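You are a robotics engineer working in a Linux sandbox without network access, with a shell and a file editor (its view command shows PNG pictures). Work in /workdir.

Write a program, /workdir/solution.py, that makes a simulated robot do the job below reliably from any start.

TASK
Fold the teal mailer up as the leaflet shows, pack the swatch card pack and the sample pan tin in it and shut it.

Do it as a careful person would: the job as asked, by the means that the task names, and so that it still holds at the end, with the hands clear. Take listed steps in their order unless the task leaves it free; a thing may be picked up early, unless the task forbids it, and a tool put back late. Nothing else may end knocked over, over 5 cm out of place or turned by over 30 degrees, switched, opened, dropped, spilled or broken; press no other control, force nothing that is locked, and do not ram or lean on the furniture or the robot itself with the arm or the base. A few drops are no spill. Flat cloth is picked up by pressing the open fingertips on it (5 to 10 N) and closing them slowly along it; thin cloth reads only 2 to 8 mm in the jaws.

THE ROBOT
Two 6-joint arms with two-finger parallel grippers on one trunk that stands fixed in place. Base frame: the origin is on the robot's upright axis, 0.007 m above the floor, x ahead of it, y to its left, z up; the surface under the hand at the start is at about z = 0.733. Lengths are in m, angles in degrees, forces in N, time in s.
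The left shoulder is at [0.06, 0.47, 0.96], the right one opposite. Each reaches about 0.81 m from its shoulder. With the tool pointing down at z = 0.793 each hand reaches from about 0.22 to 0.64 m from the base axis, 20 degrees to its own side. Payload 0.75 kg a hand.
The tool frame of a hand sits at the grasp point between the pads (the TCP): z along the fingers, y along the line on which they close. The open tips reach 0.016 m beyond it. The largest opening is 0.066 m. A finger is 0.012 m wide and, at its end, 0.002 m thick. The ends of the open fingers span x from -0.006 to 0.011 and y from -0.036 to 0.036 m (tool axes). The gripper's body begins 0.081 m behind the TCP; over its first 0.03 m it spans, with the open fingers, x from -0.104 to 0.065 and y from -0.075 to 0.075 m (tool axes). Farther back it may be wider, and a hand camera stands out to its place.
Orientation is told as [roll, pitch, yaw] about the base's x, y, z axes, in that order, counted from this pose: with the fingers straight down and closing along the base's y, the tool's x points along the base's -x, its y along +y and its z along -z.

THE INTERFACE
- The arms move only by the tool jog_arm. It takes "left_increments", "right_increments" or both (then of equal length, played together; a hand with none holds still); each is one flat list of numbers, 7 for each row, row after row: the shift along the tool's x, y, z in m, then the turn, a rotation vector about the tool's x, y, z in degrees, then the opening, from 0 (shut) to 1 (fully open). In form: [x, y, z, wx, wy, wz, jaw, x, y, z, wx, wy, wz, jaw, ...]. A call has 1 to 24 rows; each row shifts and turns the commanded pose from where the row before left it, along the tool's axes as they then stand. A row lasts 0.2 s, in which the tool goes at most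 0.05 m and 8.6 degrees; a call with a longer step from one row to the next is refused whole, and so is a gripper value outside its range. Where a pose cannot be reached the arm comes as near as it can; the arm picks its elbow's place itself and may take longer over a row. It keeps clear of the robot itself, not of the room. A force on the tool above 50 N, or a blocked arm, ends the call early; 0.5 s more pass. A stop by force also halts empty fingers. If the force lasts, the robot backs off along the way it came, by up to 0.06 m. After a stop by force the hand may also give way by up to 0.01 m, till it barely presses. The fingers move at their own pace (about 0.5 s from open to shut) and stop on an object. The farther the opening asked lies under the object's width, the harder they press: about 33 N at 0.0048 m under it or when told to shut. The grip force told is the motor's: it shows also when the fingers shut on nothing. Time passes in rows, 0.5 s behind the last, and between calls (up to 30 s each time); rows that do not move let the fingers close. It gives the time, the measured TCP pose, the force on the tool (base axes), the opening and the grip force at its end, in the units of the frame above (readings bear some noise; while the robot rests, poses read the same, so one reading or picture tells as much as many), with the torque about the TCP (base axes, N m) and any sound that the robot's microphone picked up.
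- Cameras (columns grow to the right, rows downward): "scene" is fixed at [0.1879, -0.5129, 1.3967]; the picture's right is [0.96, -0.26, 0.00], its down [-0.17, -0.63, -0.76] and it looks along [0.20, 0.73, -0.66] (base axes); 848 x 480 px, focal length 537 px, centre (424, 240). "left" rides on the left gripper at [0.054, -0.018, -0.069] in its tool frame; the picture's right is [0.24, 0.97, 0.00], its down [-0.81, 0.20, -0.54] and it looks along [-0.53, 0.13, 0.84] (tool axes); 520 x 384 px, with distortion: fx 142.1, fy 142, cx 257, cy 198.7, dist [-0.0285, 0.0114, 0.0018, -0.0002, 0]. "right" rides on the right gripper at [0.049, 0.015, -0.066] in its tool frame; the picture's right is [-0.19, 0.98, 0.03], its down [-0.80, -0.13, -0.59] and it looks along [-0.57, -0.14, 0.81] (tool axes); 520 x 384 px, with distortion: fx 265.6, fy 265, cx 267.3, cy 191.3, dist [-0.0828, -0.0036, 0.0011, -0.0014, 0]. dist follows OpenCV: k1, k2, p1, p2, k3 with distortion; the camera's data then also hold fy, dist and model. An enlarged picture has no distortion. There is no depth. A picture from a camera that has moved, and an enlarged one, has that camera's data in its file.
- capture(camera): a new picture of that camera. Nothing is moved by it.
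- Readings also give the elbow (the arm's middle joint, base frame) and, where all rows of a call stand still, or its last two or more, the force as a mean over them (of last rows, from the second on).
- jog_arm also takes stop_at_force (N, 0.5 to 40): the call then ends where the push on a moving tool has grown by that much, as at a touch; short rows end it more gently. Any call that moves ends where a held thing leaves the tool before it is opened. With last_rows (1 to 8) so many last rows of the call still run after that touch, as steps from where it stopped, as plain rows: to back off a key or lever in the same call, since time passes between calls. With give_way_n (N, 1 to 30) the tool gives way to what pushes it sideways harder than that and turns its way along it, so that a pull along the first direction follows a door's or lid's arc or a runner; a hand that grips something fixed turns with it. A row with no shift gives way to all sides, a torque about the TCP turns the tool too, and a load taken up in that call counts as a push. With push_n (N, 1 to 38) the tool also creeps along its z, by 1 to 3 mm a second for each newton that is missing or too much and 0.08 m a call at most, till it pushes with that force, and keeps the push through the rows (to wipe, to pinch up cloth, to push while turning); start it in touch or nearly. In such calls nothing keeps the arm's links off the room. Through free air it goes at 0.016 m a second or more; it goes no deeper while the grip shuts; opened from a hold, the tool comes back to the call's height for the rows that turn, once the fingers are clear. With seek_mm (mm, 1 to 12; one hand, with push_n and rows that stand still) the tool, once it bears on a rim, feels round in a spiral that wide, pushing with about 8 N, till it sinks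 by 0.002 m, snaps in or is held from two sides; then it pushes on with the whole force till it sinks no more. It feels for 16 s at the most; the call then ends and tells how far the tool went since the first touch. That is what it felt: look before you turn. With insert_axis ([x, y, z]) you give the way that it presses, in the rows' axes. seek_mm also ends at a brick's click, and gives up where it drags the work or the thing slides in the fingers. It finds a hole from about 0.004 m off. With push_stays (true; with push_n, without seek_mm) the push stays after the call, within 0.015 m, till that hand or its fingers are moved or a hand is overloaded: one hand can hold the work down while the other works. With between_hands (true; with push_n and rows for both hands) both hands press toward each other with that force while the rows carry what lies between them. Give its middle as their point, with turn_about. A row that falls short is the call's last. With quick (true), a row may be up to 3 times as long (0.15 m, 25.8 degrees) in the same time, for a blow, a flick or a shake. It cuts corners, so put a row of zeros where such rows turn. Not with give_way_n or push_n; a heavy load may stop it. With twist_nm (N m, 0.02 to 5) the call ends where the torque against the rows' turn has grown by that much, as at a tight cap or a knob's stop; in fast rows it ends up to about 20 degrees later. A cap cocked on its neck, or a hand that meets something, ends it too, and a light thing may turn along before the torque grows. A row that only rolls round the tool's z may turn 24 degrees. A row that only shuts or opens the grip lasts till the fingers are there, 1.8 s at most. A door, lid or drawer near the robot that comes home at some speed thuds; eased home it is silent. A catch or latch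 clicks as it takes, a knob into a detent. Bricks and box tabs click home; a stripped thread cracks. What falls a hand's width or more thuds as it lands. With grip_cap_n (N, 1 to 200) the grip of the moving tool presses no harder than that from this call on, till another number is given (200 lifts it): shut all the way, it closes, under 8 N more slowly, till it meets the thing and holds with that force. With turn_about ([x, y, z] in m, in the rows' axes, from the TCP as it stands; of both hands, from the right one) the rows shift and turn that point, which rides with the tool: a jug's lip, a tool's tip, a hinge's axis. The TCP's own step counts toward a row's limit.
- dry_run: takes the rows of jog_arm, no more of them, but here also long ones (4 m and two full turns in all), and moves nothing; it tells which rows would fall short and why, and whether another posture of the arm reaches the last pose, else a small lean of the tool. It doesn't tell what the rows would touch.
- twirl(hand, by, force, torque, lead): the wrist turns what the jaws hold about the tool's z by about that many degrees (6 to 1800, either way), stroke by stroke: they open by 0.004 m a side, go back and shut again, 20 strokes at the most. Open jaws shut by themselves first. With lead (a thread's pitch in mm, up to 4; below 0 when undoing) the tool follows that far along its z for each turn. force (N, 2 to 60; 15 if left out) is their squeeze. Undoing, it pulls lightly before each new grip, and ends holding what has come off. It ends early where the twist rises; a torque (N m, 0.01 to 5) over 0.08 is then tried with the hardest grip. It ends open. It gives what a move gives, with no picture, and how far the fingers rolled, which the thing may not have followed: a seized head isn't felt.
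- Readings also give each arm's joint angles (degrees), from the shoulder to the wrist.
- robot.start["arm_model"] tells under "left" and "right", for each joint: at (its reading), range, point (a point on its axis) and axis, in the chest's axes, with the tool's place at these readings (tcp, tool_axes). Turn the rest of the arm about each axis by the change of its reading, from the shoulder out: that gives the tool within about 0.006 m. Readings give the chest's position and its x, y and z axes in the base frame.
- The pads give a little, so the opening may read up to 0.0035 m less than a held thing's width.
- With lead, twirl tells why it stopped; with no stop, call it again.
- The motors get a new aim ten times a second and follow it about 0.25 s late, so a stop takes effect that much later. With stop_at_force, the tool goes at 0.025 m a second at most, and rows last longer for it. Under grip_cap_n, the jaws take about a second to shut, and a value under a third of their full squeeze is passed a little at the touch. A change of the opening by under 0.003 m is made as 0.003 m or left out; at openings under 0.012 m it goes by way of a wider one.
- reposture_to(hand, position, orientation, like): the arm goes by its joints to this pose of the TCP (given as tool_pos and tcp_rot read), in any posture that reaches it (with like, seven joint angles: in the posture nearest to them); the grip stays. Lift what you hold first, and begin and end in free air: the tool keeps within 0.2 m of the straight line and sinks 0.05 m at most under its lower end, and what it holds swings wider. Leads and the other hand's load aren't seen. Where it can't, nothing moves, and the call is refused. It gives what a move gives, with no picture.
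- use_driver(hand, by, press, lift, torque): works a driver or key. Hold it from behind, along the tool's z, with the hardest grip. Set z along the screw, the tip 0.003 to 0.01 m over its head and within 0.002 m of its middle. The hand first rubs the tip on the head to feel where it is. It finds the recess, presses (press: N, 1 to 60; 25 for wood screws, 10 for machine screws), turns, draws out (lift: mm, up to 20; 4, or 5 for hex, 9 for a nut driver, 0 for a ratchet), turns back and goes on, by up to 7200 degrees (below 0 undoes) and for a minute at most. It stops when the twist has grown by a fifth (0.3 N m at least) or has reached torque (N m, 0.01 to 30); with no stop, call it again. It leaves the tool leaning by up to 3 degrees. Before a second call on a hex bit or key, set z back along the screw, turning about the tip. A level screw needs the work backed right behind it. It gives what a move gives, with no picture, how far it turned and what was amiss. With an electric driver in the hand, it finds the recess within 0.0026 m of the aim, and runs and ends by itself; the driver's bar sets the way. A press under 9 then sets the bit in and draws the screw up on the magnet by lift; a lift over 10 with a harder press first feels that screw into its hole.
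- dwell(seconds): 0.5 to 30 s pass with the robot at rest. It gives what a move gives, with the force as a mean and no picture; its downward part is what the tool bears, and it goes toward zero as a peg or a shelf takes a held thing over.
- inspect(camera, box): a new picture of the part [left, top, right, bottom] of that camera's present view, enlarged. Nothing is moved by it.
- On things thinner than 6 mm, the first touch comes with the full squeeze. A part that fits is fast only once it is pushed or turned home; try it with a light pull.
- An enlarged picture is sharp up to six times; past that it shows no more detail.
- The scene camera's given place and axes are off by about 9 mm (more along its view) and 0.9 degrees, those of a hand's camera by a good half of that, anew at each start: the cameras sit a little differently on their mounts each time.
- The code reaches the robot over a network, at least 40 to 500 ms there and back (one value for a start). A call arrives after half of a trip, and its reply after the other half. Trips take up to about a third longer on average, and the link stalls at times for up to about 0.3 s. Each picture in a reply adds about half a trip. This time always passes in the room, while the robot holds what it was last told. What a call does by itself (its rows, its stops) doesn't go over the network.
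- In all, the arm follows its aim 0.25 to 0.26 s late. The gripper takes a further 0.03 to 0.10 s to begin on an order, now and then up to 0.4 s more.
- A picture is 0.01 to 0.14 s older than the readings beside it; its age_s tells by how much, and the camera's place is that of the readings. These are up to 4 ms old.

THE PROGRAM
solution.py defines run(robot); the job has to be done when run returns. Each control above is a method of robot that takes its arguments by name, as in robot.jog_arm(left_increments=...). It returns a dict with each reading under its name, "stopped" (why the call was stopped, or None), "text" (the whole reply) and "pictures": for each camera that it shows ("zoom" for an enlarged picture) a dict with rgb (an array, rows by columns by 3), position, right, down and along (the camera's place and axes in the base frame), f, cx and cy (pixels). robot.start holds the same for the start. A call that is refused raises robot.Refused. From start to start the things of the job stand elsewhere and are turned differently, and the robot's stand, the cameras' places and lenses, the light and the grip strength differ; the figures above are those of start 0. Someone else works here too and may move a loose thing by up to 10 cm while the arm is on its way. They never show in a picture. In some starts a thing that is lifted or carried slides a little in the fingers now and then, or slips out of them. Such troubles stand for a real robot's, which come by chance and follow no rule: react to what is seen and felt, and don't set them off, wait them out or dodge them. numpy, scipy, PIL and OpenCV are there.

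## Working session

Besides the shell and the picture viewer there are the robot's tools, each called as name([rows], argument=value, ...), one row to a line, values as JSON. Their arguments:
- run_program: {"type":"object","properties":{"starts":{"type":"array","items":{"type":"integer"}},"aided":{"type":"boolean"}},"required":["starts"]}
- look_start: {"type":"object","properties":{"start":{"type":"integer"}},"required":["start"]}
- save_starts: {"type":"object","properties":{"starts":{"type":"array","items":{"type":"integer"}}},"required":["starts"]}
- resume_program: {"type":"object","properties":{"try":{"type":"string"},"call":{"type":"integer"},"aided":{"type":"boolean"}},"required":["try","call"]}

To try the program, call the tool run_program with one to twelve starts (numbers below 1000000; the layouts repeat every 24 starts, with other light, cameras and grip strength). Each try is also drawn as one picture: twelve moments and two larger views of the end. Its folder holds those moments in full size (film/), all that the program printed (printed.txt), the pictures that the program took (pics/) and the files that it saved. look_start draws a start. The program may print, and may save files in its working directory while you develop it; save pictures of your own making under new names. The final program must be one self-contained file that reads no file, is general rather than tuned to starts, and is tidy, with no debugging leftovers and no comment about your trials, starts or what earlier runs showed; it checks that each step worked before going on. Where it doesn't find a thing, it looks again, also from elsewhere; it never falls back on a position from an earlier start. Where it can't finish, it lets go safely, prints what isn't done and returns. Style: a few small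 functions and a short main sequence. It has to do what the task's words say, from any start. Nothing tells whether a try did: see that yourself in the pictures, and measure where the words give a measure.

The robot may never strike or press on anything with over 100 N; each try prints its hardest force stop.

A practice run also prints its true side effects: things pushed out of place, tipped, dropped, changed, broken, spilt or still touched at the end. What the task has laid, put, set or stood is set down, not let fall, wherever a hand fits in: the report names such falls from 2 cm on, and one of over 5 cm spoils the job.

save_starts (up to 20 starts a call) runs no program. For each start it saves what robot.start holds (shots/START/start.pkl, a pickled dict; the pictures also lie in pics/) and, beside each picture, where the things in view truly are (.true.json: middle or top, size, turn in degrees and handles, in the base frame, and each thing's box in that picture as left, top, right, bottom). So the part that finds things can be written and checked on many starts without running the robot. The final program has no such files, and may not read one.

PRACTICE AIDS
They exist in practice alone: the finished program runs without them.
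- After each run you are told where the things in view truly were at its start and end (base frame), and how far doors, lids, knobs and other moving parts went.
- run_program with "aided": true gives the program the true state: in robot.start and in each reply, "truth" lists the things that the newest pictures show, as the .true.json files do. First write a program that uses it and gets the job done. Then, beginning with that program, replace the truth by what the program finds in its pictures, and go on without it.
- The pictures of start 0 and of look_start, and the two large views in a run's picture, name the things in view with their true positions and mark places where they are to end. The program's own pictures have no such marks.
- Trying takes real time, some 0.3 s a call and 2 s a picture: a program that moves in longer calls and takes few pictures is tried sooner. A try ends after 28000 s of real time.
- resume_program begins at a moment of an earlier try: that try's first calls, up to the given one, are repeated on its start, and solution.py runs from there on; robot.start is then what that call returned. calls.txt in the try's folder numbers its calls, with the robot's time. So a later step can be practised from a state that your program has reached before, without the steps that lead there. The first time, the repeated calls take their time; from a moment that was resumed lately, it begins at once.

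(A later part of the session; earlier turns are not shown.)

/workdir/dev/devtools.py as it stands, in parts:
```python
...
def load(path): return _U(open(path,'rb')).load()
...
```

```bash
cd /workdir && cat src/a_geom.py src/b_model.py src/c_vision.py
```

```text
import cv2
import numpy as np
from scipy.optimize import least_squares
from scipy.spatial.transform import Rotation

# ---------------------------------------------------------------- geometry (mm and degrees throughout)

X, Y, Z = np.eye(3)
DOWN = np.diag([-1.0, 1.0, -1.0])
inv, norm = np.linalg.inv, np.linalg.norm


def unit(v):
    return np.asarray(v, float) / max(norm(v), 1e-12)


def cos(deg):
    return np.cos(np.radians(deg))


def sin(deg):
    return np.sin(np.radians(deg))


def atan2(y, x):
    return np.degrees(np.arctan2(y, x))


def wrap(deg, period=360):
    return (deg + period / 2) % period - period / 2


def rot(vector):
    """Rotation matrix of a rotation vector."""
    return cv2.Rodrigues(np.radians(np.asarray(vector, float)))[0]


def rotvec(R):
    return np.degrees(Rotation.from_matrix(R).as_rotvec())


def pose(p=(0, 0, 0), R=None):
    T = np.eye(4)
    T[:3, 3] = p
    if R is not None:
        T[:3, :3] = R
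    return T


def nudge(six):
    """Pose of a shift and a rotation vector."""
    return pose(six[:3], rot(six[3:6]))


def carry(T, points):
    return np.asarray(points, float) @ T[:3, :3].T + T[:3, 3]


def blend(A, B, s):
    return pose(A[:3, 3] + s * (B[:3, 3] - A[:3, 3]), A[:3, :3] @ rot(s * rotvec(A[:3, :3].T @ B[:3, :3])))


# ---------------------------------------------------------------- the arms' kinematics

UPPER_ARM, FOREARM, WRIST_TO_TCP = np.array([59.55, 0, 300]), 300.0, 199.7
FLANGE = np.array([[0, 0, 1.0], [0, 1, 0], [-1, 0, 0]])


def shoulder(side):
    """side is +1 for the right arm and -1 for the left one."""
    return np.array([60.0, -470.0 * side, 960.0])


def forward(side, q):
    R = rot(side * q[0] * Z) @ rot(q[1] * Y)
    elbow = shoulder(side) + R @ UPPER_ARM
    R = R @ rot((q[2] - 90) * Y)
    wrist = elbow + R[:, 0] * FOREARM
    R = R @ rot(side * q[3] * X) @ rot(q[4] * Y) @ rot(side * q[5] * X)
    return pose(wrist + R[:, 0] * WRIST_TO_TCP, R @ FLANGE)


def inverse(side, T):
    d = T[:3, 3] - T[:3, 2] * WRIST_TO_TCP - shoulder(side)
    upper = norm(UPPER_ARM)
    span = min(norm(d), upper + FOREARM - 1e-3)
    at_shoulder, at_wrist = (np.degrees(np.arccos((a * a + span * span - b * b) / (2 * a * span)))
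                             for a, b in ((upper, FOREARM), (FOREARM, upper)))
    heading, rise = atan2(d[1], d[0]), atan2(d[2], norm(d[:2]))
    lean, dip = 90 - rise - at_shoulder - atan2(UPPER_ARM[0], UPPER_ARM[2]), at_wrist - rise
    R = (rot(heading * Z) @ rot(dip * Y)).T @ T[:3, :3] @ FLANGE.T
    return np.array([side * heading, lean, dip + 90 - lean, side * atan2(R[1, 0], -R[2, 0]),
                     atan2(norm(R[1:, 0]), R[0, 0]), side * atan2(R[0, 1], R[0, 2])])


def read_pose(reply, name):
    R = Rotation.from_euler("xyz", reply[name + "_tcp_rot"], degrees=True).as_matrix()
    return pose(1000 * np.array(reply[name + "_tool_pos"]), R @ DOWN)


# ---------------------------------------------------------------- the mailer: x to its right, y to its lid, z up

CARD = 3.0


def build_panels():
    """name -> (parent, a point of the crease, the way out from it, outline), all on the flat blank."""
    def both(half):
        return half + [(-x, y) for x, y in half[::-1]]

    ear = [(80, 54.8), (124, 54.8), (127, 58), (127, 92), (102, 106.5), (80, 107.8)]
    wing = [(72, 113), (80, 114), (90, 118.5), (100, 127), (110, 138.5), (120.5, 153.5), (120.5, 185.5), (72, 202.7)]
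    tuck = [(67.3, 209.3), (67.3, 242), (65.8, 249.7), (61.4, 256.1), (55, 260.5), (47.3, 262)]
    panels = {
        "base": (None, (0, 0), (0, 0), both([(83.3, -51.5), (83.3, 51.5)])),
        "front": ("base", (0, -51.5), (0, -1), both([(4, -99), (9, -103), (11, -109.3), (80, -109.3), (80, -51.5)])),
        "back": ("base", (0, 51.5), (0, 1), both([(80, 51.5), (80, 109.4)])),
        "lid": ("back", (0, 109.4), (0, 1), both([(72, 109.4), (72, 209.3)])),
        "tuck": ("lid", (0, 209.3), (0, 1), both(tuck)),
    }
    for s in (1, -1):
        for name, parent, x, outline in (
                ("front ear", "front", 80, [(x, -y) for x, y in ear[::-1]]),
                ("back ear", "back", 80, ear),
                ("wing", "lid", 72, wing),
                ("outer", "base", 83.3, [(83.3, -52.8), (141.3, -52.8), (141.3, 52.8), (83.3, 52.8)]),
                ("top", ("outer", s), 141.3, [(141.3, -48.7), (148.1, -48.5), (148.1, 48.5), (141.3, 48.7)]),
                ("inner", ("top", s), 148.1, [(148.1, -48.5), (203, -45.7), (203, 45.7), (148.1, 48.5)])):
            panels[name, s] = (parent, (s * x, 0), (s, 0), [(s * u, v) for u, v in outline[::s]])
    return {name: (parent, np.array([*at, CARD / 2]), np.array([*out, 0.0]), np.array(outline, float))
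            for name, (parent, at, out, outline) in panels.items()}


PANELS = build_panels()


def panel_poses(angles):
    """Where each panel of the flat blank is carried to in the mailer's frame, for these crease angles."""
    poses = {}
    for name, (parent, at, out, _) in PANELS.items():
        R = rot(angles.get(name, 0) * np.array([out[1], -out[0], 0]))
        poses[name] = poses[parent] @ pose(at - R @ at, R) if parent else np.eye(4)
    return poses


def inside(outline, points):
    x, y = points[..., :1], points[..., 1:2]
    (x0, y0), (x1, y1) = outline.T, np.roll(outline, -1, 0).T
    return (((y0 > y) != (y1 > y)) & (x < x0 + (y - y0) * (x1 - x0) / (y1 - y0 + 1e-12))).sum(-1) % 2 == 1


def on_blank(points):
    return np.any([inside(outline, points) for *_, outline in PANELS.values()], 0)


def rim_samples(outline, pitch):
    """Points along an anticlockwise outline, with their outward normals."""
    points, normals = [], []
    for a, b in zip(outline, np.roll(outline, -1, 0)):
        count = int(norm(b - a) / pitch)
        for k in range(count):
            points.append([*(a + (b - a) * (k + 0.5) / count), 0])
            normals.append(unit([b[1] - a[1], a[0] - b[0], 0]))
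    return np.array(points), np.array(normals)


def blank_rim():
    points, normals = map(np.vstack, zip(*(rim_samples(outline, 5) for *_, outline in PANELS.values())))
    free = ~on_blank(points + 6 * normals) & ~((abs(points[:, 0]) > 200) & (abs(points[:, 1]) < 14))
    return points[free] + CARD * Z, normals[free]


RIM, RIM_NORMALS = blank_rim()


# ---------------------------------------------------------------- pictures

class View:
    """A picture with its lens model and the camera's pose."""

    def __init__(self, picture):
        self.lens = picture
        u, _, v = np.linalg.svd(np.c_[picture["right"], picture["down"], picture["along"]])
        self.told = self.pose = pose(1000 * np.array(picture["position"]), u @ v)
        self.rgb = cv2.GaussianBlur(picture["rgb"].astype(np.float32), (0, 0), 0.8)
        red, cyan = self.rgb[..., 0], self.rgb[..., 1:].mean(2)
        self.teal = (cyan - red) / (cyan + 15) > 0.2
        self.dark = (self.rgb.max(2) < 70) & ~self.teal
        self.size = np.array(self.teal.shape[::-1])

    def pixels(self, local):
        """Pixels of points in the camera's frame, and which of them are in the picture."""
        xy = local[:, :2] / np.maximum(local[:, 2:], 1)
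        seen = local[:, 2] > 10
        if "dist" in self.lens:
            k1, k2, p1, p2, _ = self.lens["dist"]
            x, y = np.clip(xy, -3, 3).T
            r2 = x * x + y * y
            seen &= (r2 < 4) & (1 + 3 * k1 * r2 + 5 * k2 * r2 ** 2 > 0.35)
            gain = 1 + k1 * r2 + k2 * r2 ** 2
            xy = np.c_[x * gain + 2 * p1 * x * y + p2 * (r2 + 2 * x * x),
                       y * gain + 2 * p2 * x * y + p1 * (r2 + 2 * y * y)]
        uv = xy * [self.lens["f"], self.lens.get("fy", self.lens["f"])] + [self.lens["cx"] - 0.5, self.lens["cy"] - 0.5]
        return uv, seen & (uv > 3).all(1) & (uv < self.size - 4).all(1)

    def project(self, points):
        return self.pixels(carry(inv(self.pose), points))

    def sample(self, image, uv, seen):
        """The image's values at these pixels, and zero where they aren't seen."""
        u, v = np.where(seen[:, None], uv + 0.5, 0).astype(int).T
        return (image[v, u].T * seen).T

    def evidence(self):
        """+1 on teal card, -1 on anything else, 0 where the robot may be in the way."""
        return np.where(self.teal, 1.0, np.where(self.dark, 0.0, -1.0))

    def profiles(self, local, tangents, normals, reach):
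        """Colours across model edges (camera frame): pixels, image normals, offsets, colours, which are seen."""
        uv, seen = self.pixels(local)
        along = self.pixels(local + tangents)[0] - uv
        across = np.c_[along[:, 1], -along[:, 0]] / (norm(along, axis=1, keepdims=True) + 1e-9)
        across *= np.sign(((self.pixels(local + normals)[0] - uv) * across).sum(1))[:, None]
        offsets = np.arange(-reach, reach + 0.1, 0.5)
        grid = np.clip(uv[:, None] + across[:, None] * offsets[:, None], -10, 2000).astype(np.float32)
        colours = cv2.remap(self.rgb, grid[..., 0], grid[..., 1], cv2.INTER_LINEAR, borderMode=cv2.BORDER_REPLICATE)
        return uv, across, offsets, colours, seen


def plane_grid(xs, ys, z):
    x, y = np.meshgrid(xs, ys, indexing="ij")
    return np.stack([x, y, np.full(x.shape, z)], -1).astype(float)


def search_blank(views, table):
    """Rough pose of the flat blank and how well it matches (0 to 1), by sliding its shape over the table."""
    cell = 8
    grid = plane_grid(np.arange(-150, 1000, cell), np.arange(-850, 850, cell), table)
    votes = sum(v.sample(v.evidence(), *v.project(grid.reshape(-1, 3))) for v in views)
    votes = np.clip(votes, -1, 1).reshape(grid.shape[:2]).astype(np.float32)
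    patch = plane_grid(*[np.arange(-36, 37) * cell] * 2, 0)
    shape = on_blank(patch).astype(np.float32)
    shape = (2 * shape - cv2.dilate(shape, np.ones((5, 5))))
    best = (-1, None)
    for yaw in range(0, 360, 3):
        turned = cv2.warpAffine(shape, cv2.getRotationMatrix2D((36, 36), yaw, 1), shape.shape)
        _, score, _, (j, i) = cv2.minMaxLoc(cv2.matchTemplate(votes, turned, cv2.TM_CCORR))
        if score > best[0]:
            best = score, pose(grid[i + 36, j + 36], rot(yaw * Z))
    return best[1], best[0] / abs(shape).sum()


def match_rim(view, blank, reach):
    """Finds the flat blank's rim (blank: its pose in the camera's frame) within reach pixels of where it should be."""
    turn = blank[:3, :3].T
    uv, across, offsets, colours, found = view.profiles(
        carry(blank, RIM), np.cross(Z, RIM_NORMALS) @ turn, RIM_NORMALS @ turn, reach + 5)
    around = (cv2.dilate(view.teal.astype(np.uint8), np.ones((21, 21))) > 0) & ~view.teal & ~view.dark
    teal, table = np.median(view.rgb[view.teal][::7], 0), unit(np.median(view.rgb[around][::3], 0))
    axis = teal - table * (teal @ table)
    level = colours @ axis / (axis @ teal)
    drop = level[:, :-2] - level[:, 2:]
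    rows, k = np.arange(len(RIM)), 8 + drop[:, 8:-8].argmax(1)
    window = np.arange(-5, 6)
    weight = np.maximum(drop[rows[:, None], k[:, None] + window] - 0.3 * drop[rows, k][:, None], 0)
    shift = offsets[k + 1] + 0.5 * (weight @ window) / (weight.sum(1) + 1e-9)
    found &= (level[rows, k - 7] > 0.4) & (level[rows, k + 9] < 0.25) & (colours[rows, k + 9].max(1) > 80)
    return found, (uv + across * shift[:, None])[found], across[found]


def fit_blank(view, blank, slack):
    """Pose of the flat blank in the camera's frame with its covariance, from a guess up to slack degrees off."""
    if view.teal.sum() < 1500:
        return None
    guess = inv(view.pose) @ blank
    probes = carry(guess, np.vstack([RIM[::2] + d * RIM_NORMALS[::2] for d in (-18, -6, 6, 18)]))
    expected, evidence = np.where(on_blank(carry(inv(guess), probes)), 1, -1), view.evidence()

    def agreement(turn):
        uv, seen = view.pixels(probes @ turn.T)
        return (view.sample(evidence, uv, seen) * expected - 0.5 * seen).sum()

    steps = np.arange(-slack, slack + 0.1, max(1.0, slack / 7))
    fit = pose(R=max((rot([a, b, 0]) for a in steps for b in steps), key=agreement)) @ guess
    for reach in (12, 8, 4, 2):
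        found, uv, across = match_rim(view, fit, reach)
        if found.sum() < 70:
            return None
        result = least_squares(lambda v: ((view.pixels(carry(nudge(v) @ fit, RIM[found]))[0] - uv) * across).sum(1),
                               np.zeros(6), loss="cauchy", f_scale=reach / 4, max_nfev=12)
        fit = nudge(result.x) @ fit
    if np.median(abs(result.fun)) > 0.45:
        return None
    return fit, inv(result.jac.T @ result.jac + 1e-6 * np.eye(6))
```

```bash
cd /workdir && cat src/d_robot.py src/e_moves.py dev/devtools.py dev/env.py dev/coll.py
```

```text
# ---------------------------------------------------------------- moving the arms

OPEN = 66.0
ERROR_SPREAD = np.array([1.5, 1, 1, 3, 2, 3, 2, 2, 2, 0.4, 0.4, 0.4, 5, 5, 5, 1, 1, 1])


def lead(q, way):
    """How far the soft joints must be commanded beyond q against their weight and friction."""
    fore = FOREARM * sin(q[1] + q[2]) + 70 * sin(q[1] + q[2] + q[4])
    reach = fore + UPPER_ARM[0] * cos(q[1]) + UPPER_ARM[2] * sin(q[1])
    friction = np.array([0.15, 0.57 + 0.00124 * reach, 0.47, 0.14, 0.23, 0.14])
    return friction * way - [0, 0.0027 * reach - 0.62, 0.0008 * fore, 0, 0.2, 0]


class Trouble(Exception):
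    """A step can't be done."""


class Arm:
    """One arm: what it was told, where it should be, and how its readings differ from the truth."""

    def __init__(self, name, side, start):
        self.name, self.side = name, side
        self.error = np.zeros(18)  # joint offsets, the foot's pose, the camera's pose
        self.way = np.zeros(6)  # which way each joint last turned
        self.bias = np.zeros(6)
        self.jaw = 1000 * start[name + "_gripper_width"]
        self.read(start)
        self.aim = self.reading
        self.command = pose(self.reading[:3, 3] + 3.5 * Z, DOWN)  # the arm has sagged from its first command

    def read(self, reply):
        self.reading = read_pose(reply, self.name)
        self.force = np.array(reply.get(self.name + "_mean force", reply[self.name + "_force"]))
        self.width = 1000 * reply[self.name + "_gripper_width"]

    def foot(self, error):
        return pose(shoulder(self.side)) @ nudge(error[6:12]) @ pose(-shoulder(self.side))

    def true_pose(self, reading, error):
        return self.foot(error) @ forward(self.side, inverse(self.side, reading) + error[:6])

    def camera_pose(self, view, error):
        return self.true_pose(view.reading, error) @ inv(view.reading) @ view.told @ nudge(error[12:])

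    def now(self):
        return self.true_pose(self.reading, self.error)

    def joints(self, T):
        return inverse(self.side, inv(self.foot(self.error)) @ T) - self.error[:6]

    def row(self, T, jaw):
        """The row that takes the tool to the true pose T, leading each joint by its friction."""
        q = self.joints(T)
        self.way = np.clip(self.way + (q - self.joints(self.aim)) / 0.1, -1, 1)
        self.bias = self.bias * np.exp(-norm((T - self.aim)[:3, 3]) / 60)
        command = forward(self.side, q + lead(q, self.way) + self.bias)
        step = inv(self.command) @ command
        self.command, self.aim, self.jaw = command, T, jaw
        return [float(v) for v in (*step[:3, 3] / 1000, *rotvec(step[:3, :3]), np.clip(jaw / OPEN, 0, 1))]

    def trim(self):
        """Takes what the joints fall short of their aim as their bias. Only for a hand that touches nothing."""
        self.bias = self.bias + self.joints(self.aim) - self.joints(self.now())
        self.aim = self.now()

    def restart(self):
        self.command, self.aim, self.way, self.bias = self.reading, self.now(), np.zeros(6), np.zeros(6)


class Rig:
    """Both arms and the cameras."""

    def __init__(self, robot):
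        self.robot = robot
        self.arms = {1: Arm("right", 1, robot.start), -1: Arm("left", -1, robot.start)}
        self.scene_error = np.zeros(6)

    def play(self, paths, **options):
        """Runs side -> [(pose, jaw), ...], one entry a row. False if the robot cut it short."""
        count = max(map(len, paths.values()))
        for first in range(0, count, 24):
            rows = {self.arms[s].name + "_increments":
                    [v for k in range(first, min(count, first + 24)) for v in self.arms[s].row(*path[min(k, len(path) - 1)])]
                    for s, path in paths.items()}
            self.reply = self.robot.jog_arm(**rows, **options)
            for arm in self.arms.values():
                arm.read(self.reply)
            if self.reply["stopped"] or "out of reach" in self.reply["text"]:
                for s in paths:
                    self.arms[s].restart()
                return False
        return True

    def move(self, goals, jaws=None, step=28.0, turn=5.0, **options):
        """Takes hands through side -> pose or list of poses, in step with each other."""
        jaws = jaws or {}
        goals = {**{s: self.arms[s].aim for s in jaws}, **goals}
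        routes = {s: [self.arms[s].aim, *np.reshape(g, (-1, 4, 4))] for s, g in goals.items()}
        paths = {s: [] for s in routes}
        for k in range(1, max(map(len, routes.values()))):
            legs = {s: (r[min(k - 1, len(r) - 1)], r[min(k, len(r) - 1)]) for s, r in routes.items()}
            count = 1 + int(max(max(norm((B - A)[:3, 3]) / step, norm(rotvec(A[:3, :3].T @ B[:3, :3])) / turn)
                                for A, B in legs.values()))
            for s, (A, B) in legs.items():
                paths[s] += [(blend(A, B, (i + 1) / count), jaws.get(s, self.arms[s].jaw)) for i in range(count)]
        return self.play(paths, **options)

    def settle(self, goals, jaws=None, within=1.6, **options):
        """Like move, in free air, and then corrects what the soft joints fell short by."""
        ok = self.move({s: [*np.reshape(g, (-1, 4, 4)), np.reshape(g, (-1, 4, 4))[-1]] for s, g in goals.items()}, jaws, **options)
        ends = {s: np.reshape(g, (-1, 4, 4))[-1] for s, g in goals.items()}
        for _ in range(3):
            off = {s: [T, T] for s, T in ends.items() if norm((self.arms[s].now() - T)[:3, 3]) > within}
            if not off:
                break
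            for s in off:
                self.arms[s].trim()
            ok = self.move(off)
        return ok

    def touch(self, side, goal, depth=0.0):
        """Lowers the hand to goal and on till it sinks no more; leaves it aimed depth mm under that touch."""
        arm = self.arms[side]
        self.move({side: goal}, step=4)
        for _ in range(8):
            before = arm.now()[2, 3]
            self.move({side: pose(-2 * Z) @ arm.aim})
            if before - arm.now()[2, 3] < 0.4 and (arm.now() - arm.aim)[2, 3] > 3 and arm.force[2] > 6:
                break
        else:
            raise Trouble("the hand met nothing where it should have touched down")
        touched = arm.now()
        self.move({side: pose((touched[2, 3] - depth - arm.aim[2, 3]) * Z) @ arm.aim})
        return touched

    def look(self, side):
        arm = self.arms[side]
        view = View(self.robot.capture(camera=arm.name)["pictures"][arm.name])
        view.side, view.reading = side, arm.reading
        view.pose = arm.camera_pose(view, arm.error)
        return view

    def look_from_scene(self, point, size):
        """An enlarged picture of the scene camera that shows size mm around a point."""
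        lens, point = self.scene.lens, np.array([point], float)
        half = 0.5 * size * lens["f"] / carry(inv(self.scene.pose), point)[0, 2] * self.scene.size / self.scene.size[1]
        half = np.minimum(half, self.scene.size / 2)
        middle = np.clip(self.scene.project(point)[0][0], half, self.scene.size - half)
        box = [int(v) for v in (*(middle - half), *(middle + half))]
        view = View(self.robot.inspect(camera="scene", box=box)["pictures"]["zoom"])
        view.side, view.pose = 0, view.told @ nudge(self.scene_error)
        return view

    def calibrate(self, sightings, blank):
        """Fits the errors of arms and cameras to [(view, pose of the blank in it, covariance)]; gives the blank's pose."""
        floor = np.diag([0.4, 0.4, 0.4, 0.1, 0.1, 0.1]) ** 2
        weights = [np.linalg.cholesky(inv(cov + floor * abs(view.side))).T for view, _, cov in sightings]
        spread = np.r_[100, 100, 15, 20, 9, 9, 15, 0.9, 0.9, 0.9, ERROR_SPREAD, ERROR_SPREAD]

        def unpack(v):
            return blank @ nudge([*v[:3], 0, 0, v[3]]), v[4:10], {1: v[10:28], -1: v[28:]}

        def misfit(v):
            placed, scene_error, errors = unpack(v)
            parts = [v / spread]
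            for (view, seen, _), weight in zip(sightings, weights):
                s = view.side
                camera = self.arms[s].camera_pose(view, errors[s]) if s else view.told @ nudge(scene_error)
                off = seen @ inv(placed) @ camera
                parts.append(weight @ np.r_[off[:3, 3], rotvec(off[:3, :3])])
            return np.concatenate(parts)

        first = np.r_[np.zeros(4), self.scene_error, self.arms[1].error, self.arms[-1].error]
        result = least_squares(misfit, first, x_scale=spread, loss="soft_l1", f_scale=3, max_nfev=15)
        placed, self.scene_error, errors = unpack(result.x)
        self.scene.pose = self.scene.told @ nudge(self.scene_error)
        for s, arm in self.arms.items():
            q = arm.joints(arm.aim)
            arm.error = errors[s]
            arm.aim = arm.true_pose(forward(s, q), arm.error)
        return placed


def tool(z, y):
    """Orientation with the fingers along z, closing along y as nearly as may be."""
    x = unit(np.cross(y, z))
    return np.c_[x, np.cross(unit(z), x), unit(z)]


def parked(side):
    return pose([300, -400 * side, 1010], DOWN)


def survey(rig):
    """Finds the flat blank and calibrates both arms on it."""
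    views = {name: View(picture) for name, picture in rig.robot.start["pictures"].items()}
    rig.scene = views["scene"]
    blank, _ = search_blank(views.values(), 742)
    sightings = []
    for s in (1, -1):
        rig.move({-s: parked(-s)})
        middle = carry(blank, [0, 40, 0])
        spot = np.array([np.clip(middle[0], 340, 420), -s * max(-s * middle[1], -30), middle[2]])
        for dx, dy, height, roll, pitch, yaw in ((0, 60, 190, 0, 0, 0), (30, 40, 120, 40, 0, 0), (0, 0, 100, 15, -25, 40),
                                                 (-30, 0, 90, 35, 0, 90), (40, 80, 110, -10, 15, 130), (50, 20, 100, 10, 20, 50)):
            R = rot(s * roll * X) @ rot(pitch * Y) @ rot(s * yaw * Z) @ DOWN
            rig.move({s: [pose(spot + [dx, -s * dy, 0] - height * R[:, 2], R)] * 3})
            view = rig.look(s)
            fit = fit_blank(view, blank, 10)
            if fit:
                sightings.append((view, *fit))
        rig.move({s: parked(s)})
        blank = rig.calibrate(sightings, blank)
    view = rig.look_from_scene(carry(blank, [0, 60, 0]), 450)
    fit = fit_blank(view, blank, 3)
    if fit:
        sightings.append((view, *fit))
    return rig.calibrate(sightings, blank)


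# ---------------------------------------------------------------- hand poses at the mailer

MIRROR = np.diag([-1.0, 1, 1, 1])


def lean(tilt, azimuth=0, roll=0):
    """A right hand that leans from upright toward an azimuth of the mailer; at roll 0 it closes across its lean."""
    return rot(azimuth * Z) @ rot(tilt * Y) @ rot(roll * Z) @ tool(-Z, -X)


def tip(point, R, finger=0.0):
    """Tool pose that puts the fingertip which lies at this y of the tool on a point."""
    return pose(point, R) @ pose([-2.6, -finger, -16])


def sweep(first, last, step=8):
    return np.linspace(first, last, 2 + int(abs(last - first) / step))


class Job:
    """The robot and what is known of the mailer. Poses are given for the right hand and mirrored for the left."""

    def __init__(self, rig, frame):
        self.rig, self.frame = rig, frame
        self.angles = {name: 0.0 for name in PANELS}

    def world(self, s, poses):
        poses = np.reshape(poses, (-1, 4, 4))
        return self.frame @ (poses if s > 0 else MIRROR @ poses @ np.diag([1, -1, 1, 1]))

    def local(self, s, T):
        T = inv(self.frame) @ T
        return T if s > 0 else MIRROR @ T @ np.diag([1, -1, 1, 1])

    def go(self, s, poses, jaw=None, **options):
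        return self.rig.move({s: self.world(s, poses)}, None if jaw is None else {s: jaw}, **options)

    def settle(self, s, poses, jaw=None, **options):
        return self.rig.settle({s: self.world(s, poses)}, None if jaw is None else {s: jaw}, **options)

    def shift(self, s, *offsets, **options):
        """Moves the hand through offsets from where it is aimed."""
        here = self.local(s, self.rig.arms[s].aim)
        return self.go(s, [pose(offset) @ here for offset in offsets], **options)

    def grip(self, s, jaw, **options):
        self.rig.move({s: [self.rig.arms[s].aim] * 3}, {s: jaw}, **options)
        return self.rig.arms[s].width

    def press(self, s, T, depth, jaw=0, above=50):
        """Comes down on a pose and presses depth mm beyond the touch. Gives how far above the pose it touched."""
        self.go(s, pose(above * Z) @ T, jaw)
        self.settle(s, pose(7 * Z) @ T)
        return (self.local(s, self.rig.touch(s, self.world(s, T)[0], depth)) - T)[2, 3]

    def wait(self, seconds):
        self.rig.robot.dwell(seconds=seconds)


def lift_edge(job, s, crease, out, length, R, angle, finger=-OPEN / 2):
    """Presses a fingertip against a flat flap's cut edge and carries the edge up round its crease."""
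    def at(turn, radius, dz=0.0):
        return tip(crease + radius * (cos(turn) * out + sin(turn) * Z) + dz * Z, R, finger)

    floor = job.press(s, at(0, length + 4), 3, 2 * abs(finger))
    job.go(s, at(0, length - 8, floor - 3), step=2)
    job.go(s, [at(turn, length - 8) for turn in sweep(8, angle)], step=3)
    job.wait(8)
    job.go(s, at(angle - 10, length + 15), step=4)


def ear_grip(wall, ear, depth=0):
    """The hand's pose with the back ear between its fingers."""
    R = tool([-cos(30), -sin(30), 0], Z)
    return panel_poses({"back": wall, ("back ear", 1): ear})["back ear", 1] @ tip([95, 83, CARD / 2], R) @ pose(depth * Z)


import pickle, os, time, json
np.set_printoptions(precision=1,suppress=True,linewidth=200)
SHORT={'front wall':'front','back wall':'back','lid':'lid','tuck flap':'tuck'}
for _n,_s in(('right',1),('left',-1)):
    for _a,_b in(('front ear','front ear'),('back ear','back ear'),('lid wing','wing'),('outer wall','outer'),('wall top','top'),('inner wall','inner')): SHORT[_n+' '+_a]=(_b,_s)
def nm(k): return k if isinstance(k,str) else ('R' if k[1]>0 else 'L')+{'front ear':'fe','back ear':'be'}.get(k[0],k[0][:3])
class Spy:
    def __init__(s,robot):
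        s._r=robot; s.start=robot.start; s.Refused=robot.Refused; s.truth={}; s.n=0; s.t=0; s.fresh=set(); s._note(robot.start)
    def _note(s,r):
        s.t=r.get('t',s.t)
        if r.get('truth'):
            s.fresh=set()
            for t in r['truth']:
                k=t['name'].replace('teal mailer ',''); k=SHORT.get(k,k); s.truth[k]=t; s.fresh.add(k)
    def __getattr__(s,name):
        def f(**k):
            r=getattr(s._r,name)(**k); s.n+=1; s._note(r)
            if name=='jog_arm':
                x=[l for l in r['text'].split('\n') if not l.startswith(('left_','right_','chest','t:')) and 'allow' not in l]
                if x: print('  !!',s.n,' | '.join(x)[:260])
            return r
        return f
    def angles(s): return ' '.join(f"{nm(k)}={t['now']:.0f}{'' if k in s.fresh else '?'}" for k,t in sorted(s.truth.items(),key=lambda a:nm(a[0])) if 'now' in t and abs(t['now'])>.5)
    def box(s):
        t=s.truth['teal mailer']; return pose(1000*np.array(t['centre'])-1.5*Z,rot(t['yaw']*Z))
class _P(pickle.Pickler):
    def persistent_id(s,o): return o.__name__ if isinstance(o,type) and globals().get(o.__name__) is o and o.__module__==__name__ else None
class _U(pickle.Unpickler):
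    def persistent_load(s,n): return globals()[n]
def dump(o,path):
    with open(path,'wb') as f: _P(f).dump(o)
def load(path): return _U(open(path,'rb')).load()
def checkpoint(name,spy,rig,**kw):
    rig.move({s:a.aim for s,a in rig.arms.items()})
    r=rig.robot; rig.robot=None
    dump((rig,spy.n,spy.truth,kw),name+'.ck'); rig.robot=r
    print('CHECKPOINT',name,'call',spy.n,'t',spy.t)
def restore(path,spy):
    rig,spy.n,truth,kw=load('/workdir/runs/'+path+'.ck'); rig.robot=spy; spy.truth={**truth,**spy.truth}
    if type(spy._r).__name__=='Mock': spy._r.mock(rig)
    new=Rig(spy)
    for a,b in((rig,new),(rig.arms[1],new.arms[1]),(rig.arms[-1],new.arms[-1])):
        for k,v in b.__dict__.items(): a.__dict__.setdefault(k,v)
    return rig,kw
VERBOSE=False
class Lab:
    def __init__(s,robot,ck=None):
        s.spy=Spy(robot)
        if ck: s.rig,kw=restore(ck,s.spy); s.__dict__.update(kw)
        else: s.rig=Rig(s.spy); s.B=survey(s.rig)
        if not hasattr(s,'T2W'): s.T2W=s.B@inv(s.spy.box())
        s.job=Job(s.rig,s.B); s.sync()
    def sync(s):
        B=s.T2W@s.spy.box(); B[2,3]=s.B[2,3]; s.job.frame=s.B=B
        s.job.angles.update({k:t['now'] for k,t in s.spy.truth.items() if 'now' in t})
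    def at(s,p,R,tip=(2.6,0,15.5)): return s.B@pose(p,R)@pose(-np.array(tip))
    def rep(s,h,tip=(2.6,0,15.5),tag=''):
        a=s.rig.arms[h]; f=lambda T:carry(inv(s.B)@T,tip); D=inv(s.B)@s.T2W@s.spy.box()
        print(s.spy.n,tag,'RL'[h<0],f(a.aim),f(a.now())-f(a.aim),'F',(a.force@s.B[:3,:3]).round().astype(int),'box',D[:3,3].round().astype(int),round(rotvec(D[:3,:3])[2]),s.spy.truth['teal mailer']['tilt'],s.spy.angles())
    def zoom(s,p,size=200): return s.rig.look_from_scene(carry(s.B,p),size)
    def ck(s,name): checkpoint(name,s.spy,s.rig,B=s.B,T2W=s.T2W)
    def trace(s,on=True):
        global TRACE
        TRACE=s if on else None
TRACE=None; TIP={1:(2.6,0,16),-1:(2.6,0,16)}
_play=Rig.play
def _traced(rig,paths,**o):
    ok=_play(rig,paths,**o); L=TRACE
    if L:
        D=inv(L.B)@L.T2W@L.spy.box(); i=lambda v:' '.join(f'{x:.0f}' for x in v); out=f'{L.spy.n}'
        for h in paths:
            a=rig.arms[h]; f=lambda T:carry(inv(L.B)@T,TIP[h])
            out+=f" {'RL'[h<0]}({i(f(a.aim))}) e({i(f(a.now())-f(a.aim))}) F({i(a.force@L.B[:3,:3])}) w{a.width:.0f}"
        print(out,f"box({i(D[:3,3])} y{rotvec(D[:3,:3])[2]:.0f} t{L.spy.truth['teal mailer']['tilt']})",L.spy.angles(),file=open('log.txt','a'))
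    return ok
Rig.play=_traced
def note(*a): print('#',*a,file=open('log.txt','a'))
import glob
for _f in sorted(glob.glob('/workdir/src/[a-y]_*.py'))+['/workdir/dev/devtools.py','/workdir/dev/coll.py']: exec(compile(open(_f).read(),_f,'exec'))
B0=pose([385,0,742],rot(-90*Z))
def at(p,R,tip=(2.6,0,16),B=B0): return B@pose(p,R)@pose(-np.array(tip,float))
# clearance model (dev only): needs a_geom, b_model
from scipy.spatial import ConvexHull
def _box(lo,hi): return np.array([[x,y,z] for x in(lo[0],hi[0]) for y in(lo[1],hi[1]) for z in(lo[2],hi[2])],float)
_FING=np.array([[x,y,z] for z,xs,ys in((16,(-2.5,7.7),(0,1.8)),(-36,(-21,18.5),(4,23)),(-53,(-27.5,27),(6,26)),(-74,(-20,20),(6,26))) for x in xs for y in ys],float)
_PARTS={'rail':_box((-20,-75,-105),(20,75,-74)),'body':_box((-40,-25,-135),(20,25,-86)),'d405':_box((-112,-22,-139),(-63,22,-94)),'cam':_box((20,-30,-100),(63,30,-73)),
 'wrist':np.array([[35*cos(a),35*sin(a),z] for a in range(0,360,45) for z in(-135,-225)]),'f+':_FING,'f-':_FING*[1,-1,1]}
_HULL={k:ConvexHull(v) for k,v in _PARTS.items()}
_EQ={k:np.unique(h.equations.round(5),axis=0) for k,h in _HULL.items()}
_SURF={k:np.unique(np.vstack([np.linspace(h.points[t[i]],h.points[t[i-1]],8) for t in h.simplices for i in range(3)]).round(1),axis=0) for k,h in _HULL.items()}
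def _sh(k,jaw): return {'f+':.5,'f-':-.5}.get(k,0)*jaw*Y
def _grid(o):
    g=np.stack(np.meshgrid(*[np.arange(a+2,b,7) for a,b in zip(o.min(0),o.max(0))]),-1).reshape(-1,2)
    g=np.vstack([g[inside(o,g)],o,rim_samples(o,3)[0][:,:2]]); return np.c_[g,np.full(len(g),1.5)]
_PP={k:_grid(v[3]) for k,v in PANELS.items()}
def clearances(side,T,jaw,B,angles,other=None):
    out={}; Ti=inv(T); P=panel_poses(angles); names=list(_PP)
    pts=np.vstack([carry(Ti@B@P[n],_PP[n]) for n in names]); cut=np.cumsum([0]+[len(_PP[n]) for n in names])[:-1]
    if other: op=carry(Ti@other[0],np.vstack([v+_sh(k,other[1]) for k,v in _SURF.items()]))
    for k,E in _EQ.items():
        d=np.minimum.reduceat(((pts-_sh(k,jaw))@E[:,:3].T+E[:,3]).max(1),cut)-1.5
        for n,v in zip(names,d): out[k,nm(n)]=v
        w=carry(T,_SURF[k]+_sh(k,jaw)); out[k,'table']=w[:,2].min()-B[2,3]; out[k,'platform']=np.maximum(w[:,0]-173,w[:,2]-833).min()
        if other: out[k,'other']=((op-_sh(k,jaw))@E[:,:3].T+E[:,3]).max(1).min()
    q=inverse(side,T)
    for n,v in(('q1',69-q[1]),('q2',q[2]-25),('q3',170-abs(q[3])),('q4lo',q[4]-8),('q4hi',124-q[4]),('q5',173-abs(q[5]))): out['joint',n]=v
    return out
def worst(c,n=3,lim=12): return ' '.join(f'{a}/{b}={v:.0f}' for (a,b),v in sorted(c.items(),key=lambda t:t[1])[:n] if v<lim)
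```

View /workdir/start0/pics/000_scene.png

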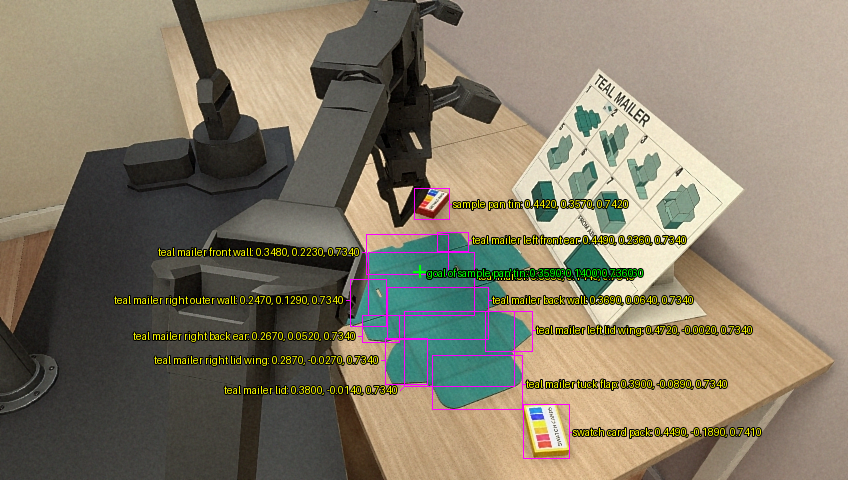

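```bash
cd /workdir && cat dev/last_run.py dev/smoke.py; ls runs view; cat dev/poses.json | head -c 2500; ls runs/026_start23 runs/028_start23
```

```text
def run(robot):
    L=Lab(robot,'026_start23/up'); rig=L.rig; at=L.at; a=rig.arms[1]
    RL=tool([.9,0,-1],-X); tip=TIP[1]=(2.6,-14,16)
    xh,xe,y,hold,tilt=80,127,-75,[0,-70],35
    RR=tool([-sin(tilt),0,-cos(tilt)],-X)
    rig.move({-1:at([*hold,50],RL),1:at([xe+8,y,60],RR,tip)},{-1:0,1:28}); rig.settle({-1:at([*hold,10],RL),1:at([xe+5,y,4],RR,tip)},within=1.5)
    rig.touch(-1,at([*hold,3],RL),8); L.trace()
    def P(an):
        u=np.array([cos(an),0,sin(an)]); n=np.array([sin(an),0,-cos(an)]); e=np.array([xh,y,1.5])+(xe-xh)*u+1.5*n
        return at(e+8*(RR[:,2] if an<90-tilt else -u),RR,tip)
    cur=12
    L.trace(0)
    for an,wait in ((15,0),(90,0),(25,0),(90,1),(30,0),(90,1),(30,0),(90,2),(30,0),(90,3),(30,0),(30,2),(110,0),(40,0),(110,1),(40,0),(130,0),(40,0),(155,0),(60,0),(60,2)):
        rig.move({1:[P(x) for x in np.linspace(cur,an,2+abs(an-cur)//8)[1:]]},step=10); cur=an
        for _ in range(wait): L.spy.dwell(seconds=30)
        note(an,'wait',30*wait,L.spy.truth['front ear',1]['now'])
    rig.move({1:[at([110,y,70],RR,tip),at([55,y,70],R0:=tool([-.1,0,-1],-X),(2.6,14,16)),at([55,y,35],R0,(2.6,14,16))]})
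    for x,z,w in((90,35,0),(100,30,0),(100,30,1),(112,20,0),(118,6,0)):
        rig.move({1:at([x,y,z],R0,(2.6,14,16))},step=10)
        if w: L.spy.dwell(seconds=30)
        v=L.spy.truth['front ear',1]['now']; rig.move({1:at([65,y,35],R0,(2.6,14,16))},step=10); note('back to',v,w,L.spy.truth['front ear',1]['now'])
# kinematic stand-in for the robot: catches typos, over-long rows and joint limits before a real try
import io,contextlib,sys,traceback
exec(open('solution.py').read())
class Mock:
    class Refused(Exception): pass
    def __init__(s):
        s.start=pickle.load(open('/workdir/shots/23/start.pkl','rb')); s.start['truth']=json.load(open('/workdir/shots/23/pics/000_scene.true.json'))['things']
        s.T={h:read_pose(s.start,h) for h in('left','right')}; s.w={h:.066 for h in s.T}; s.warn={}; s.n=0
    def mock(s,rig):
        s.T={a.name:a.command for a in rig.arms.values()}
    def jog_arm(s,**k):
        r=dict(s.start); r['truth']=None; s.n+=1
        for h,sd in(('left',-1),('right',1)):
            for row in np.reshape(k.get(h+'_increments',[]),(-1,7)):
                assert norm(row[:3])<=.05 and norm(row[3:6])<=8.6,(s.n,h,row)
                s.T[h]=s.T[h]@nudge(np.r_[row[:3]*1000,row[3:6]]); s.w[h]=row[6]*.066
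                q=inverse(sd,s.T[h])
                if q[1]>69 or q[2]<14 or abs(q[3])>172 or not 8<q[4]<124 or abs(q[5])>173: s.warn[s.n,h]=q.round()
            r[h+'_tool_pos']=s.T[h][:3,3]/1000; r[h+'_tcp_rot']=Rotation.from_matrix(s.T[h][:3,:3]@DOWN).as_euler('xyz',degrees=True); r[h+'_gripper_width']=s.w[h]
        return r
    def dwell(s,**k): return s.jog_arm()
    def dry_run(s,**k): return {'text':'every row is in reach'}
    def capture(s,camera): return {'pictures':s.start['pictures']}
    def inspect(s,camera,box): return {'pictures':{'zoom':s.start['pictures'][camera]}}
os.makedirs('/tmp/smoke',exist_ok=True); os.chdir('/tmp/smoke'); m=Mock()
Rig.touch=lambda s,side,goal,depth=0:(s.move({side:goal}),goal)[1]
_restore=restore
def restore(path,spy):
    spy.truth={}; return _restore(path,spy)
try:
    with contextlib.redirect_stdout(io.StringIO()): run(m)
    print('smoke ok',m.n,list(m.warn.items())[:6])
except Exception: print(traceback.format_exc()[-900:])
runs:
003_start17
004_start23
005_start10
005_start20
005_start23
006_start23
007_start20
007_start23
008_start23
009_start23
010_start23
011_start23
012_start23
013_start23
014_start23
015_start23
016_start23
017_start23
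018_start23
019_start23
020_start23
020_start4
021_start23
022_start23
023_start23
024_start23
025_start23
026_start23
027_start23
028_start23

view:
all0.png
all1.png
m.png
rect.png
[[0.35830274081600827, 0.14374326072366178, -3.0068600041420668], [0.4292319879871068, -0.034373342273700806, 1.955470623208692], [0.4078966906970785, -0.10764808594829146, -3.0731783548889027], [0.46597037516733114, -0.15932676533733875, -0.17430125560589346], [0.3164726096793682, -0.022172982889934422, -1.773721456172868], [0.4179871928383093, 0.15908717977247838, -0.3712832022794579], [0.42066180224263483, 0.0020282040591219066, -2.5524405273378252], [0.36196800836084875, 0.011185590462245291, -1.6777623625288778], [0.3360989569927495, 0.08380371377253885, -1.1118546640949558], [0.31281629240450676, 0.02798063388079003, -1.862044482571462], [0.3103464449766743, -0.2008916154018557, -1.930796495256825], [0.3470377166615648, 0.007216569280246769, -0.8664497376652683], [0.4040721866107099, -0.06094104021295884, -0.5592727621727835], [0.41605950264170544, -0.054897368046659095, 2.1866267986209698], [0.342812627566042, 0.018051438574945903, -1.7982525589975356], [0.4497988247172976, 0.19962039661822653, 2.7431036676438265], [0.31483787714994416, 0.06132406019744263, -1.400405007013746], [0.45363146905410723, -0.09068175169851983, -0.06979533346929087], [0.33731016291771926, 0.0926730737261248, -1.6389275547507978], [0.33697409807548484, -0.17705372301737624, -1.6137649059628136], [0.37684718269604167, 0.05923973066419537, -1.9722177213054386], [0.3582516979958161, -0.024985452749087787, -1.6285232727390369], [0.3695096495803249, -0.11654660273010761, -2.273066442319841], [0.36985394687072987, 0.09786577075045857, -1.6882311520614701]]runs/026_start23:
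calls.txt
film
film.png
log.txt
pics
placed.ck
printed.txt
solution.py
up.ck

runs/028_start23:
calls.txt
film
film.png
log.txt
printed.txt
solution.py
```

```bash
cd /workdir && ls pics pics/* | head -30; ls runs/003_start17/pics runs/004_start23/pics | head -40; python3 - <<'E'
import json
d=json.load(open('/workdir/shots/23/pics/000_scene.true.json'))
for t in d['things']: print(t)
print([k for k in d])
E
```

```text
pics:
runs/003_start17/pics:
000_left.json
000_left.png
000_right.json
000_right.png
000_scene.json
000_scene.png
001_zoom.json
001_zoom.png
002_zoom.json
002_zoom.png
003_zoom.json
003_zoom.png
004_zoom.json
004_zoom.png
005_zoom.json
005_zoom.png
006_zoom.json
006_zoom.png
007_zoom.json
007_zoom.png
008_zoom.json
008_zoom.png

runs/004_start23/pics:
000_left.json
000_left.png
000_right.json
000_right.png
000_scene.json
000_scene.png
025_zoom.json
025_zoom.png
028_zoom.json
028_zoom.png
029_zoom.json
029_zoom.png
031_zoom.json
031_zoom.png
032_zoom.json
{'name': 'teal mailer', 'centre': [0.37, 0.098, 0.749], 'size': [0.166, 0.103, 0.003], 'yaw': -97.0, 'tilt': 0, 'foot_top_z': [0.748, 0.751], 'box': [428, 271, 499, 352]}
{'name': 'swatch card pack', 'centre': [0.332, -0.267, 0.756], 'size': [0.078, 0.052, 0.016], 'yaw': 110.0, 'tilt': 0, 'foot_top_z': [0.748, 0.764], 'box': [421, 160, 458, 190]}
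{'name': 'teal mailer inside', 'top': [0.374, 0.097, 0.751], 'size': [0.122, 0.076], 'yaw': -97.0}
{'name': 'sample pan tin', 'centre': [0.589, 0.262, 0.758], 'size': [0.068, 0.043, 0.019], 'yaw': -125.0, 'tilt': 0, 'foot_top_z': [0.748, 0.767], 'box': [319, 391, 367, 447]}
{'name': 'teal mailer right inner wall', 'centre': [0.349, -0.077, 0.749], 'handles': [[0.347, -0.098, 0.749]], 'moves': 'turns', 'axis': [-0.99, 0.12, 0.0], 'pivot': [0.352, -0.049, 0.749], 'now': -0.0, 'shut_open': [90.0, 0.0], 'box': [427, 226, 477, 249]}
{'name': 'teal mailer right wall top', 'centre': [0.353, -0.046, 0.749], 'moves': 'turns', 'axis': [-0.99, 0.12, 0.0], 'pivot': [0.353, -0.042, 0.749], 'now': -0.0, 'shut_open': [90.0, 0.0], 'box': [428, 246, 478, 251]}
{'name': 'teal mailer right outer wall', 'centre': [0.357, -0.014, 0.749], 'moves': 'turns', 'axis': [-0.99, 0.12, 0.0], 'pivot': [0.36, 0.015, 0.749], 'now': -0.0, 'shut_open': [90.0, 0.0], 'box': [426, 248, 484, 274]}
{'name': 'teal mailer right front ear', 'centre': [0.279, 0.005, 0.749], 'handles': [[0.281, -0.012, 0.749]], 'moves': 'turns', 'axis': [-0.99, 0.12, 0.0], 'pivot': [0.28, 0.028, 0.749], 'now': -0.0, 'shut_open': [90.0, 0.0], 'box': [482, 253, 513, 272]}
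{'name': 'teal mailer right back ear', 'centre': [0.436, -0.013, 0.749], 'handles': [[0.43, -0.03, 0.749]], 'moves': 'turns', 'axis': [-0.99, 0.12, 0.0], 'pivot': [0.441, 0.009, 0.749], 'now': 0.0, 'shut_open': [90.0, 0.0], 'box': [399, 257, 427, 277]}
{'name': 'teal mailer right lid wing', 'centre': [0.518, -0.013, 0.749], 'handles': [[0.525, -0.034, 0.749]], 'moves': 'turns', 'axis': [-0.99, 0.12, 0.0], 'pivot': [0.518, 0.008, 0.749], 'now': 0.0, 'shut_open': [90.0, 0.0], 'box': [348, 262, 396, 284]}
{'name': 'teal mailer left front ear', 'centre': [0.303, 0.209, 0.749], 'handles': [[0.309, 0.225, 0.749]], 'moves': 'turns', 'axis': [0.99, -0.12, 0.0], 'pivot': [0.299, 0.187, 0.749], 'now': -0.0, 'shut_open': [90.0, 0.0], 'box': [500, 345, 533, 373]}
{'name': 'teal mailer front wall', 'centre': [0.29, 0.107, 0.749], 'moves': 'turns', 'axis': [0.12, 0.99, 0.0], 'pivot': [0.319, 0.104, 0.749], 'now': -0.0, 'shut_open': [90.0, 0.0], 'box': [484, 271, 532, 347]}
{'name': 'teal mailer back wall', 'centre': [0.45, 0.088, 0.749], 'moves': 'turns', 'axis': [-0.12, -0.99, 0.0], 'pivot': [0.421, 0.092, 0.749], 'now': -0.0, 'shut_open': [90.0, 0.0], 'box': [397, 276, 436, 354]}
{'name': 'teal mailer left outer wall', 'centre': [0.383, 0.21, 0.749], 'moves': 'turns', 'axis': [0.99, -0.12, 0.0], 'pivot': [0.38, 0.181, 0.749], 'now': -0.0, 'shut_open': [90.0, 0.0], 'box': [436, 348, 505, 386]}
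{'name': 'teal mailer left wall top', 'centre': [0.387, 0.242, 0.749], 'moves': 'turns', 'axis': [0.99, -0.12, 0.0], 'pivot': [0.387, 0.238, 0.749], 'now': -0.0, 'shut_open': [90.0, 0.0], 'box': [441, 381, 503, 388]}
{'name': 'teal mailer left inner wall', 'centre': [0.391, 0.273, 0.749], 'handles': [[0.393, 0.294, 0.749]], 'moves': 'turns', 'axis': [0.99, -0.12, 0.0], 'pivot': [0.387, 0.245, 0.749], 'now': -0.0, 'shut_open': [90.0, 0.0], 'box': [441, 384, 508, 424]}
['time_s', 'things']ls: cannot access 'pics/*': No such file or directory
```

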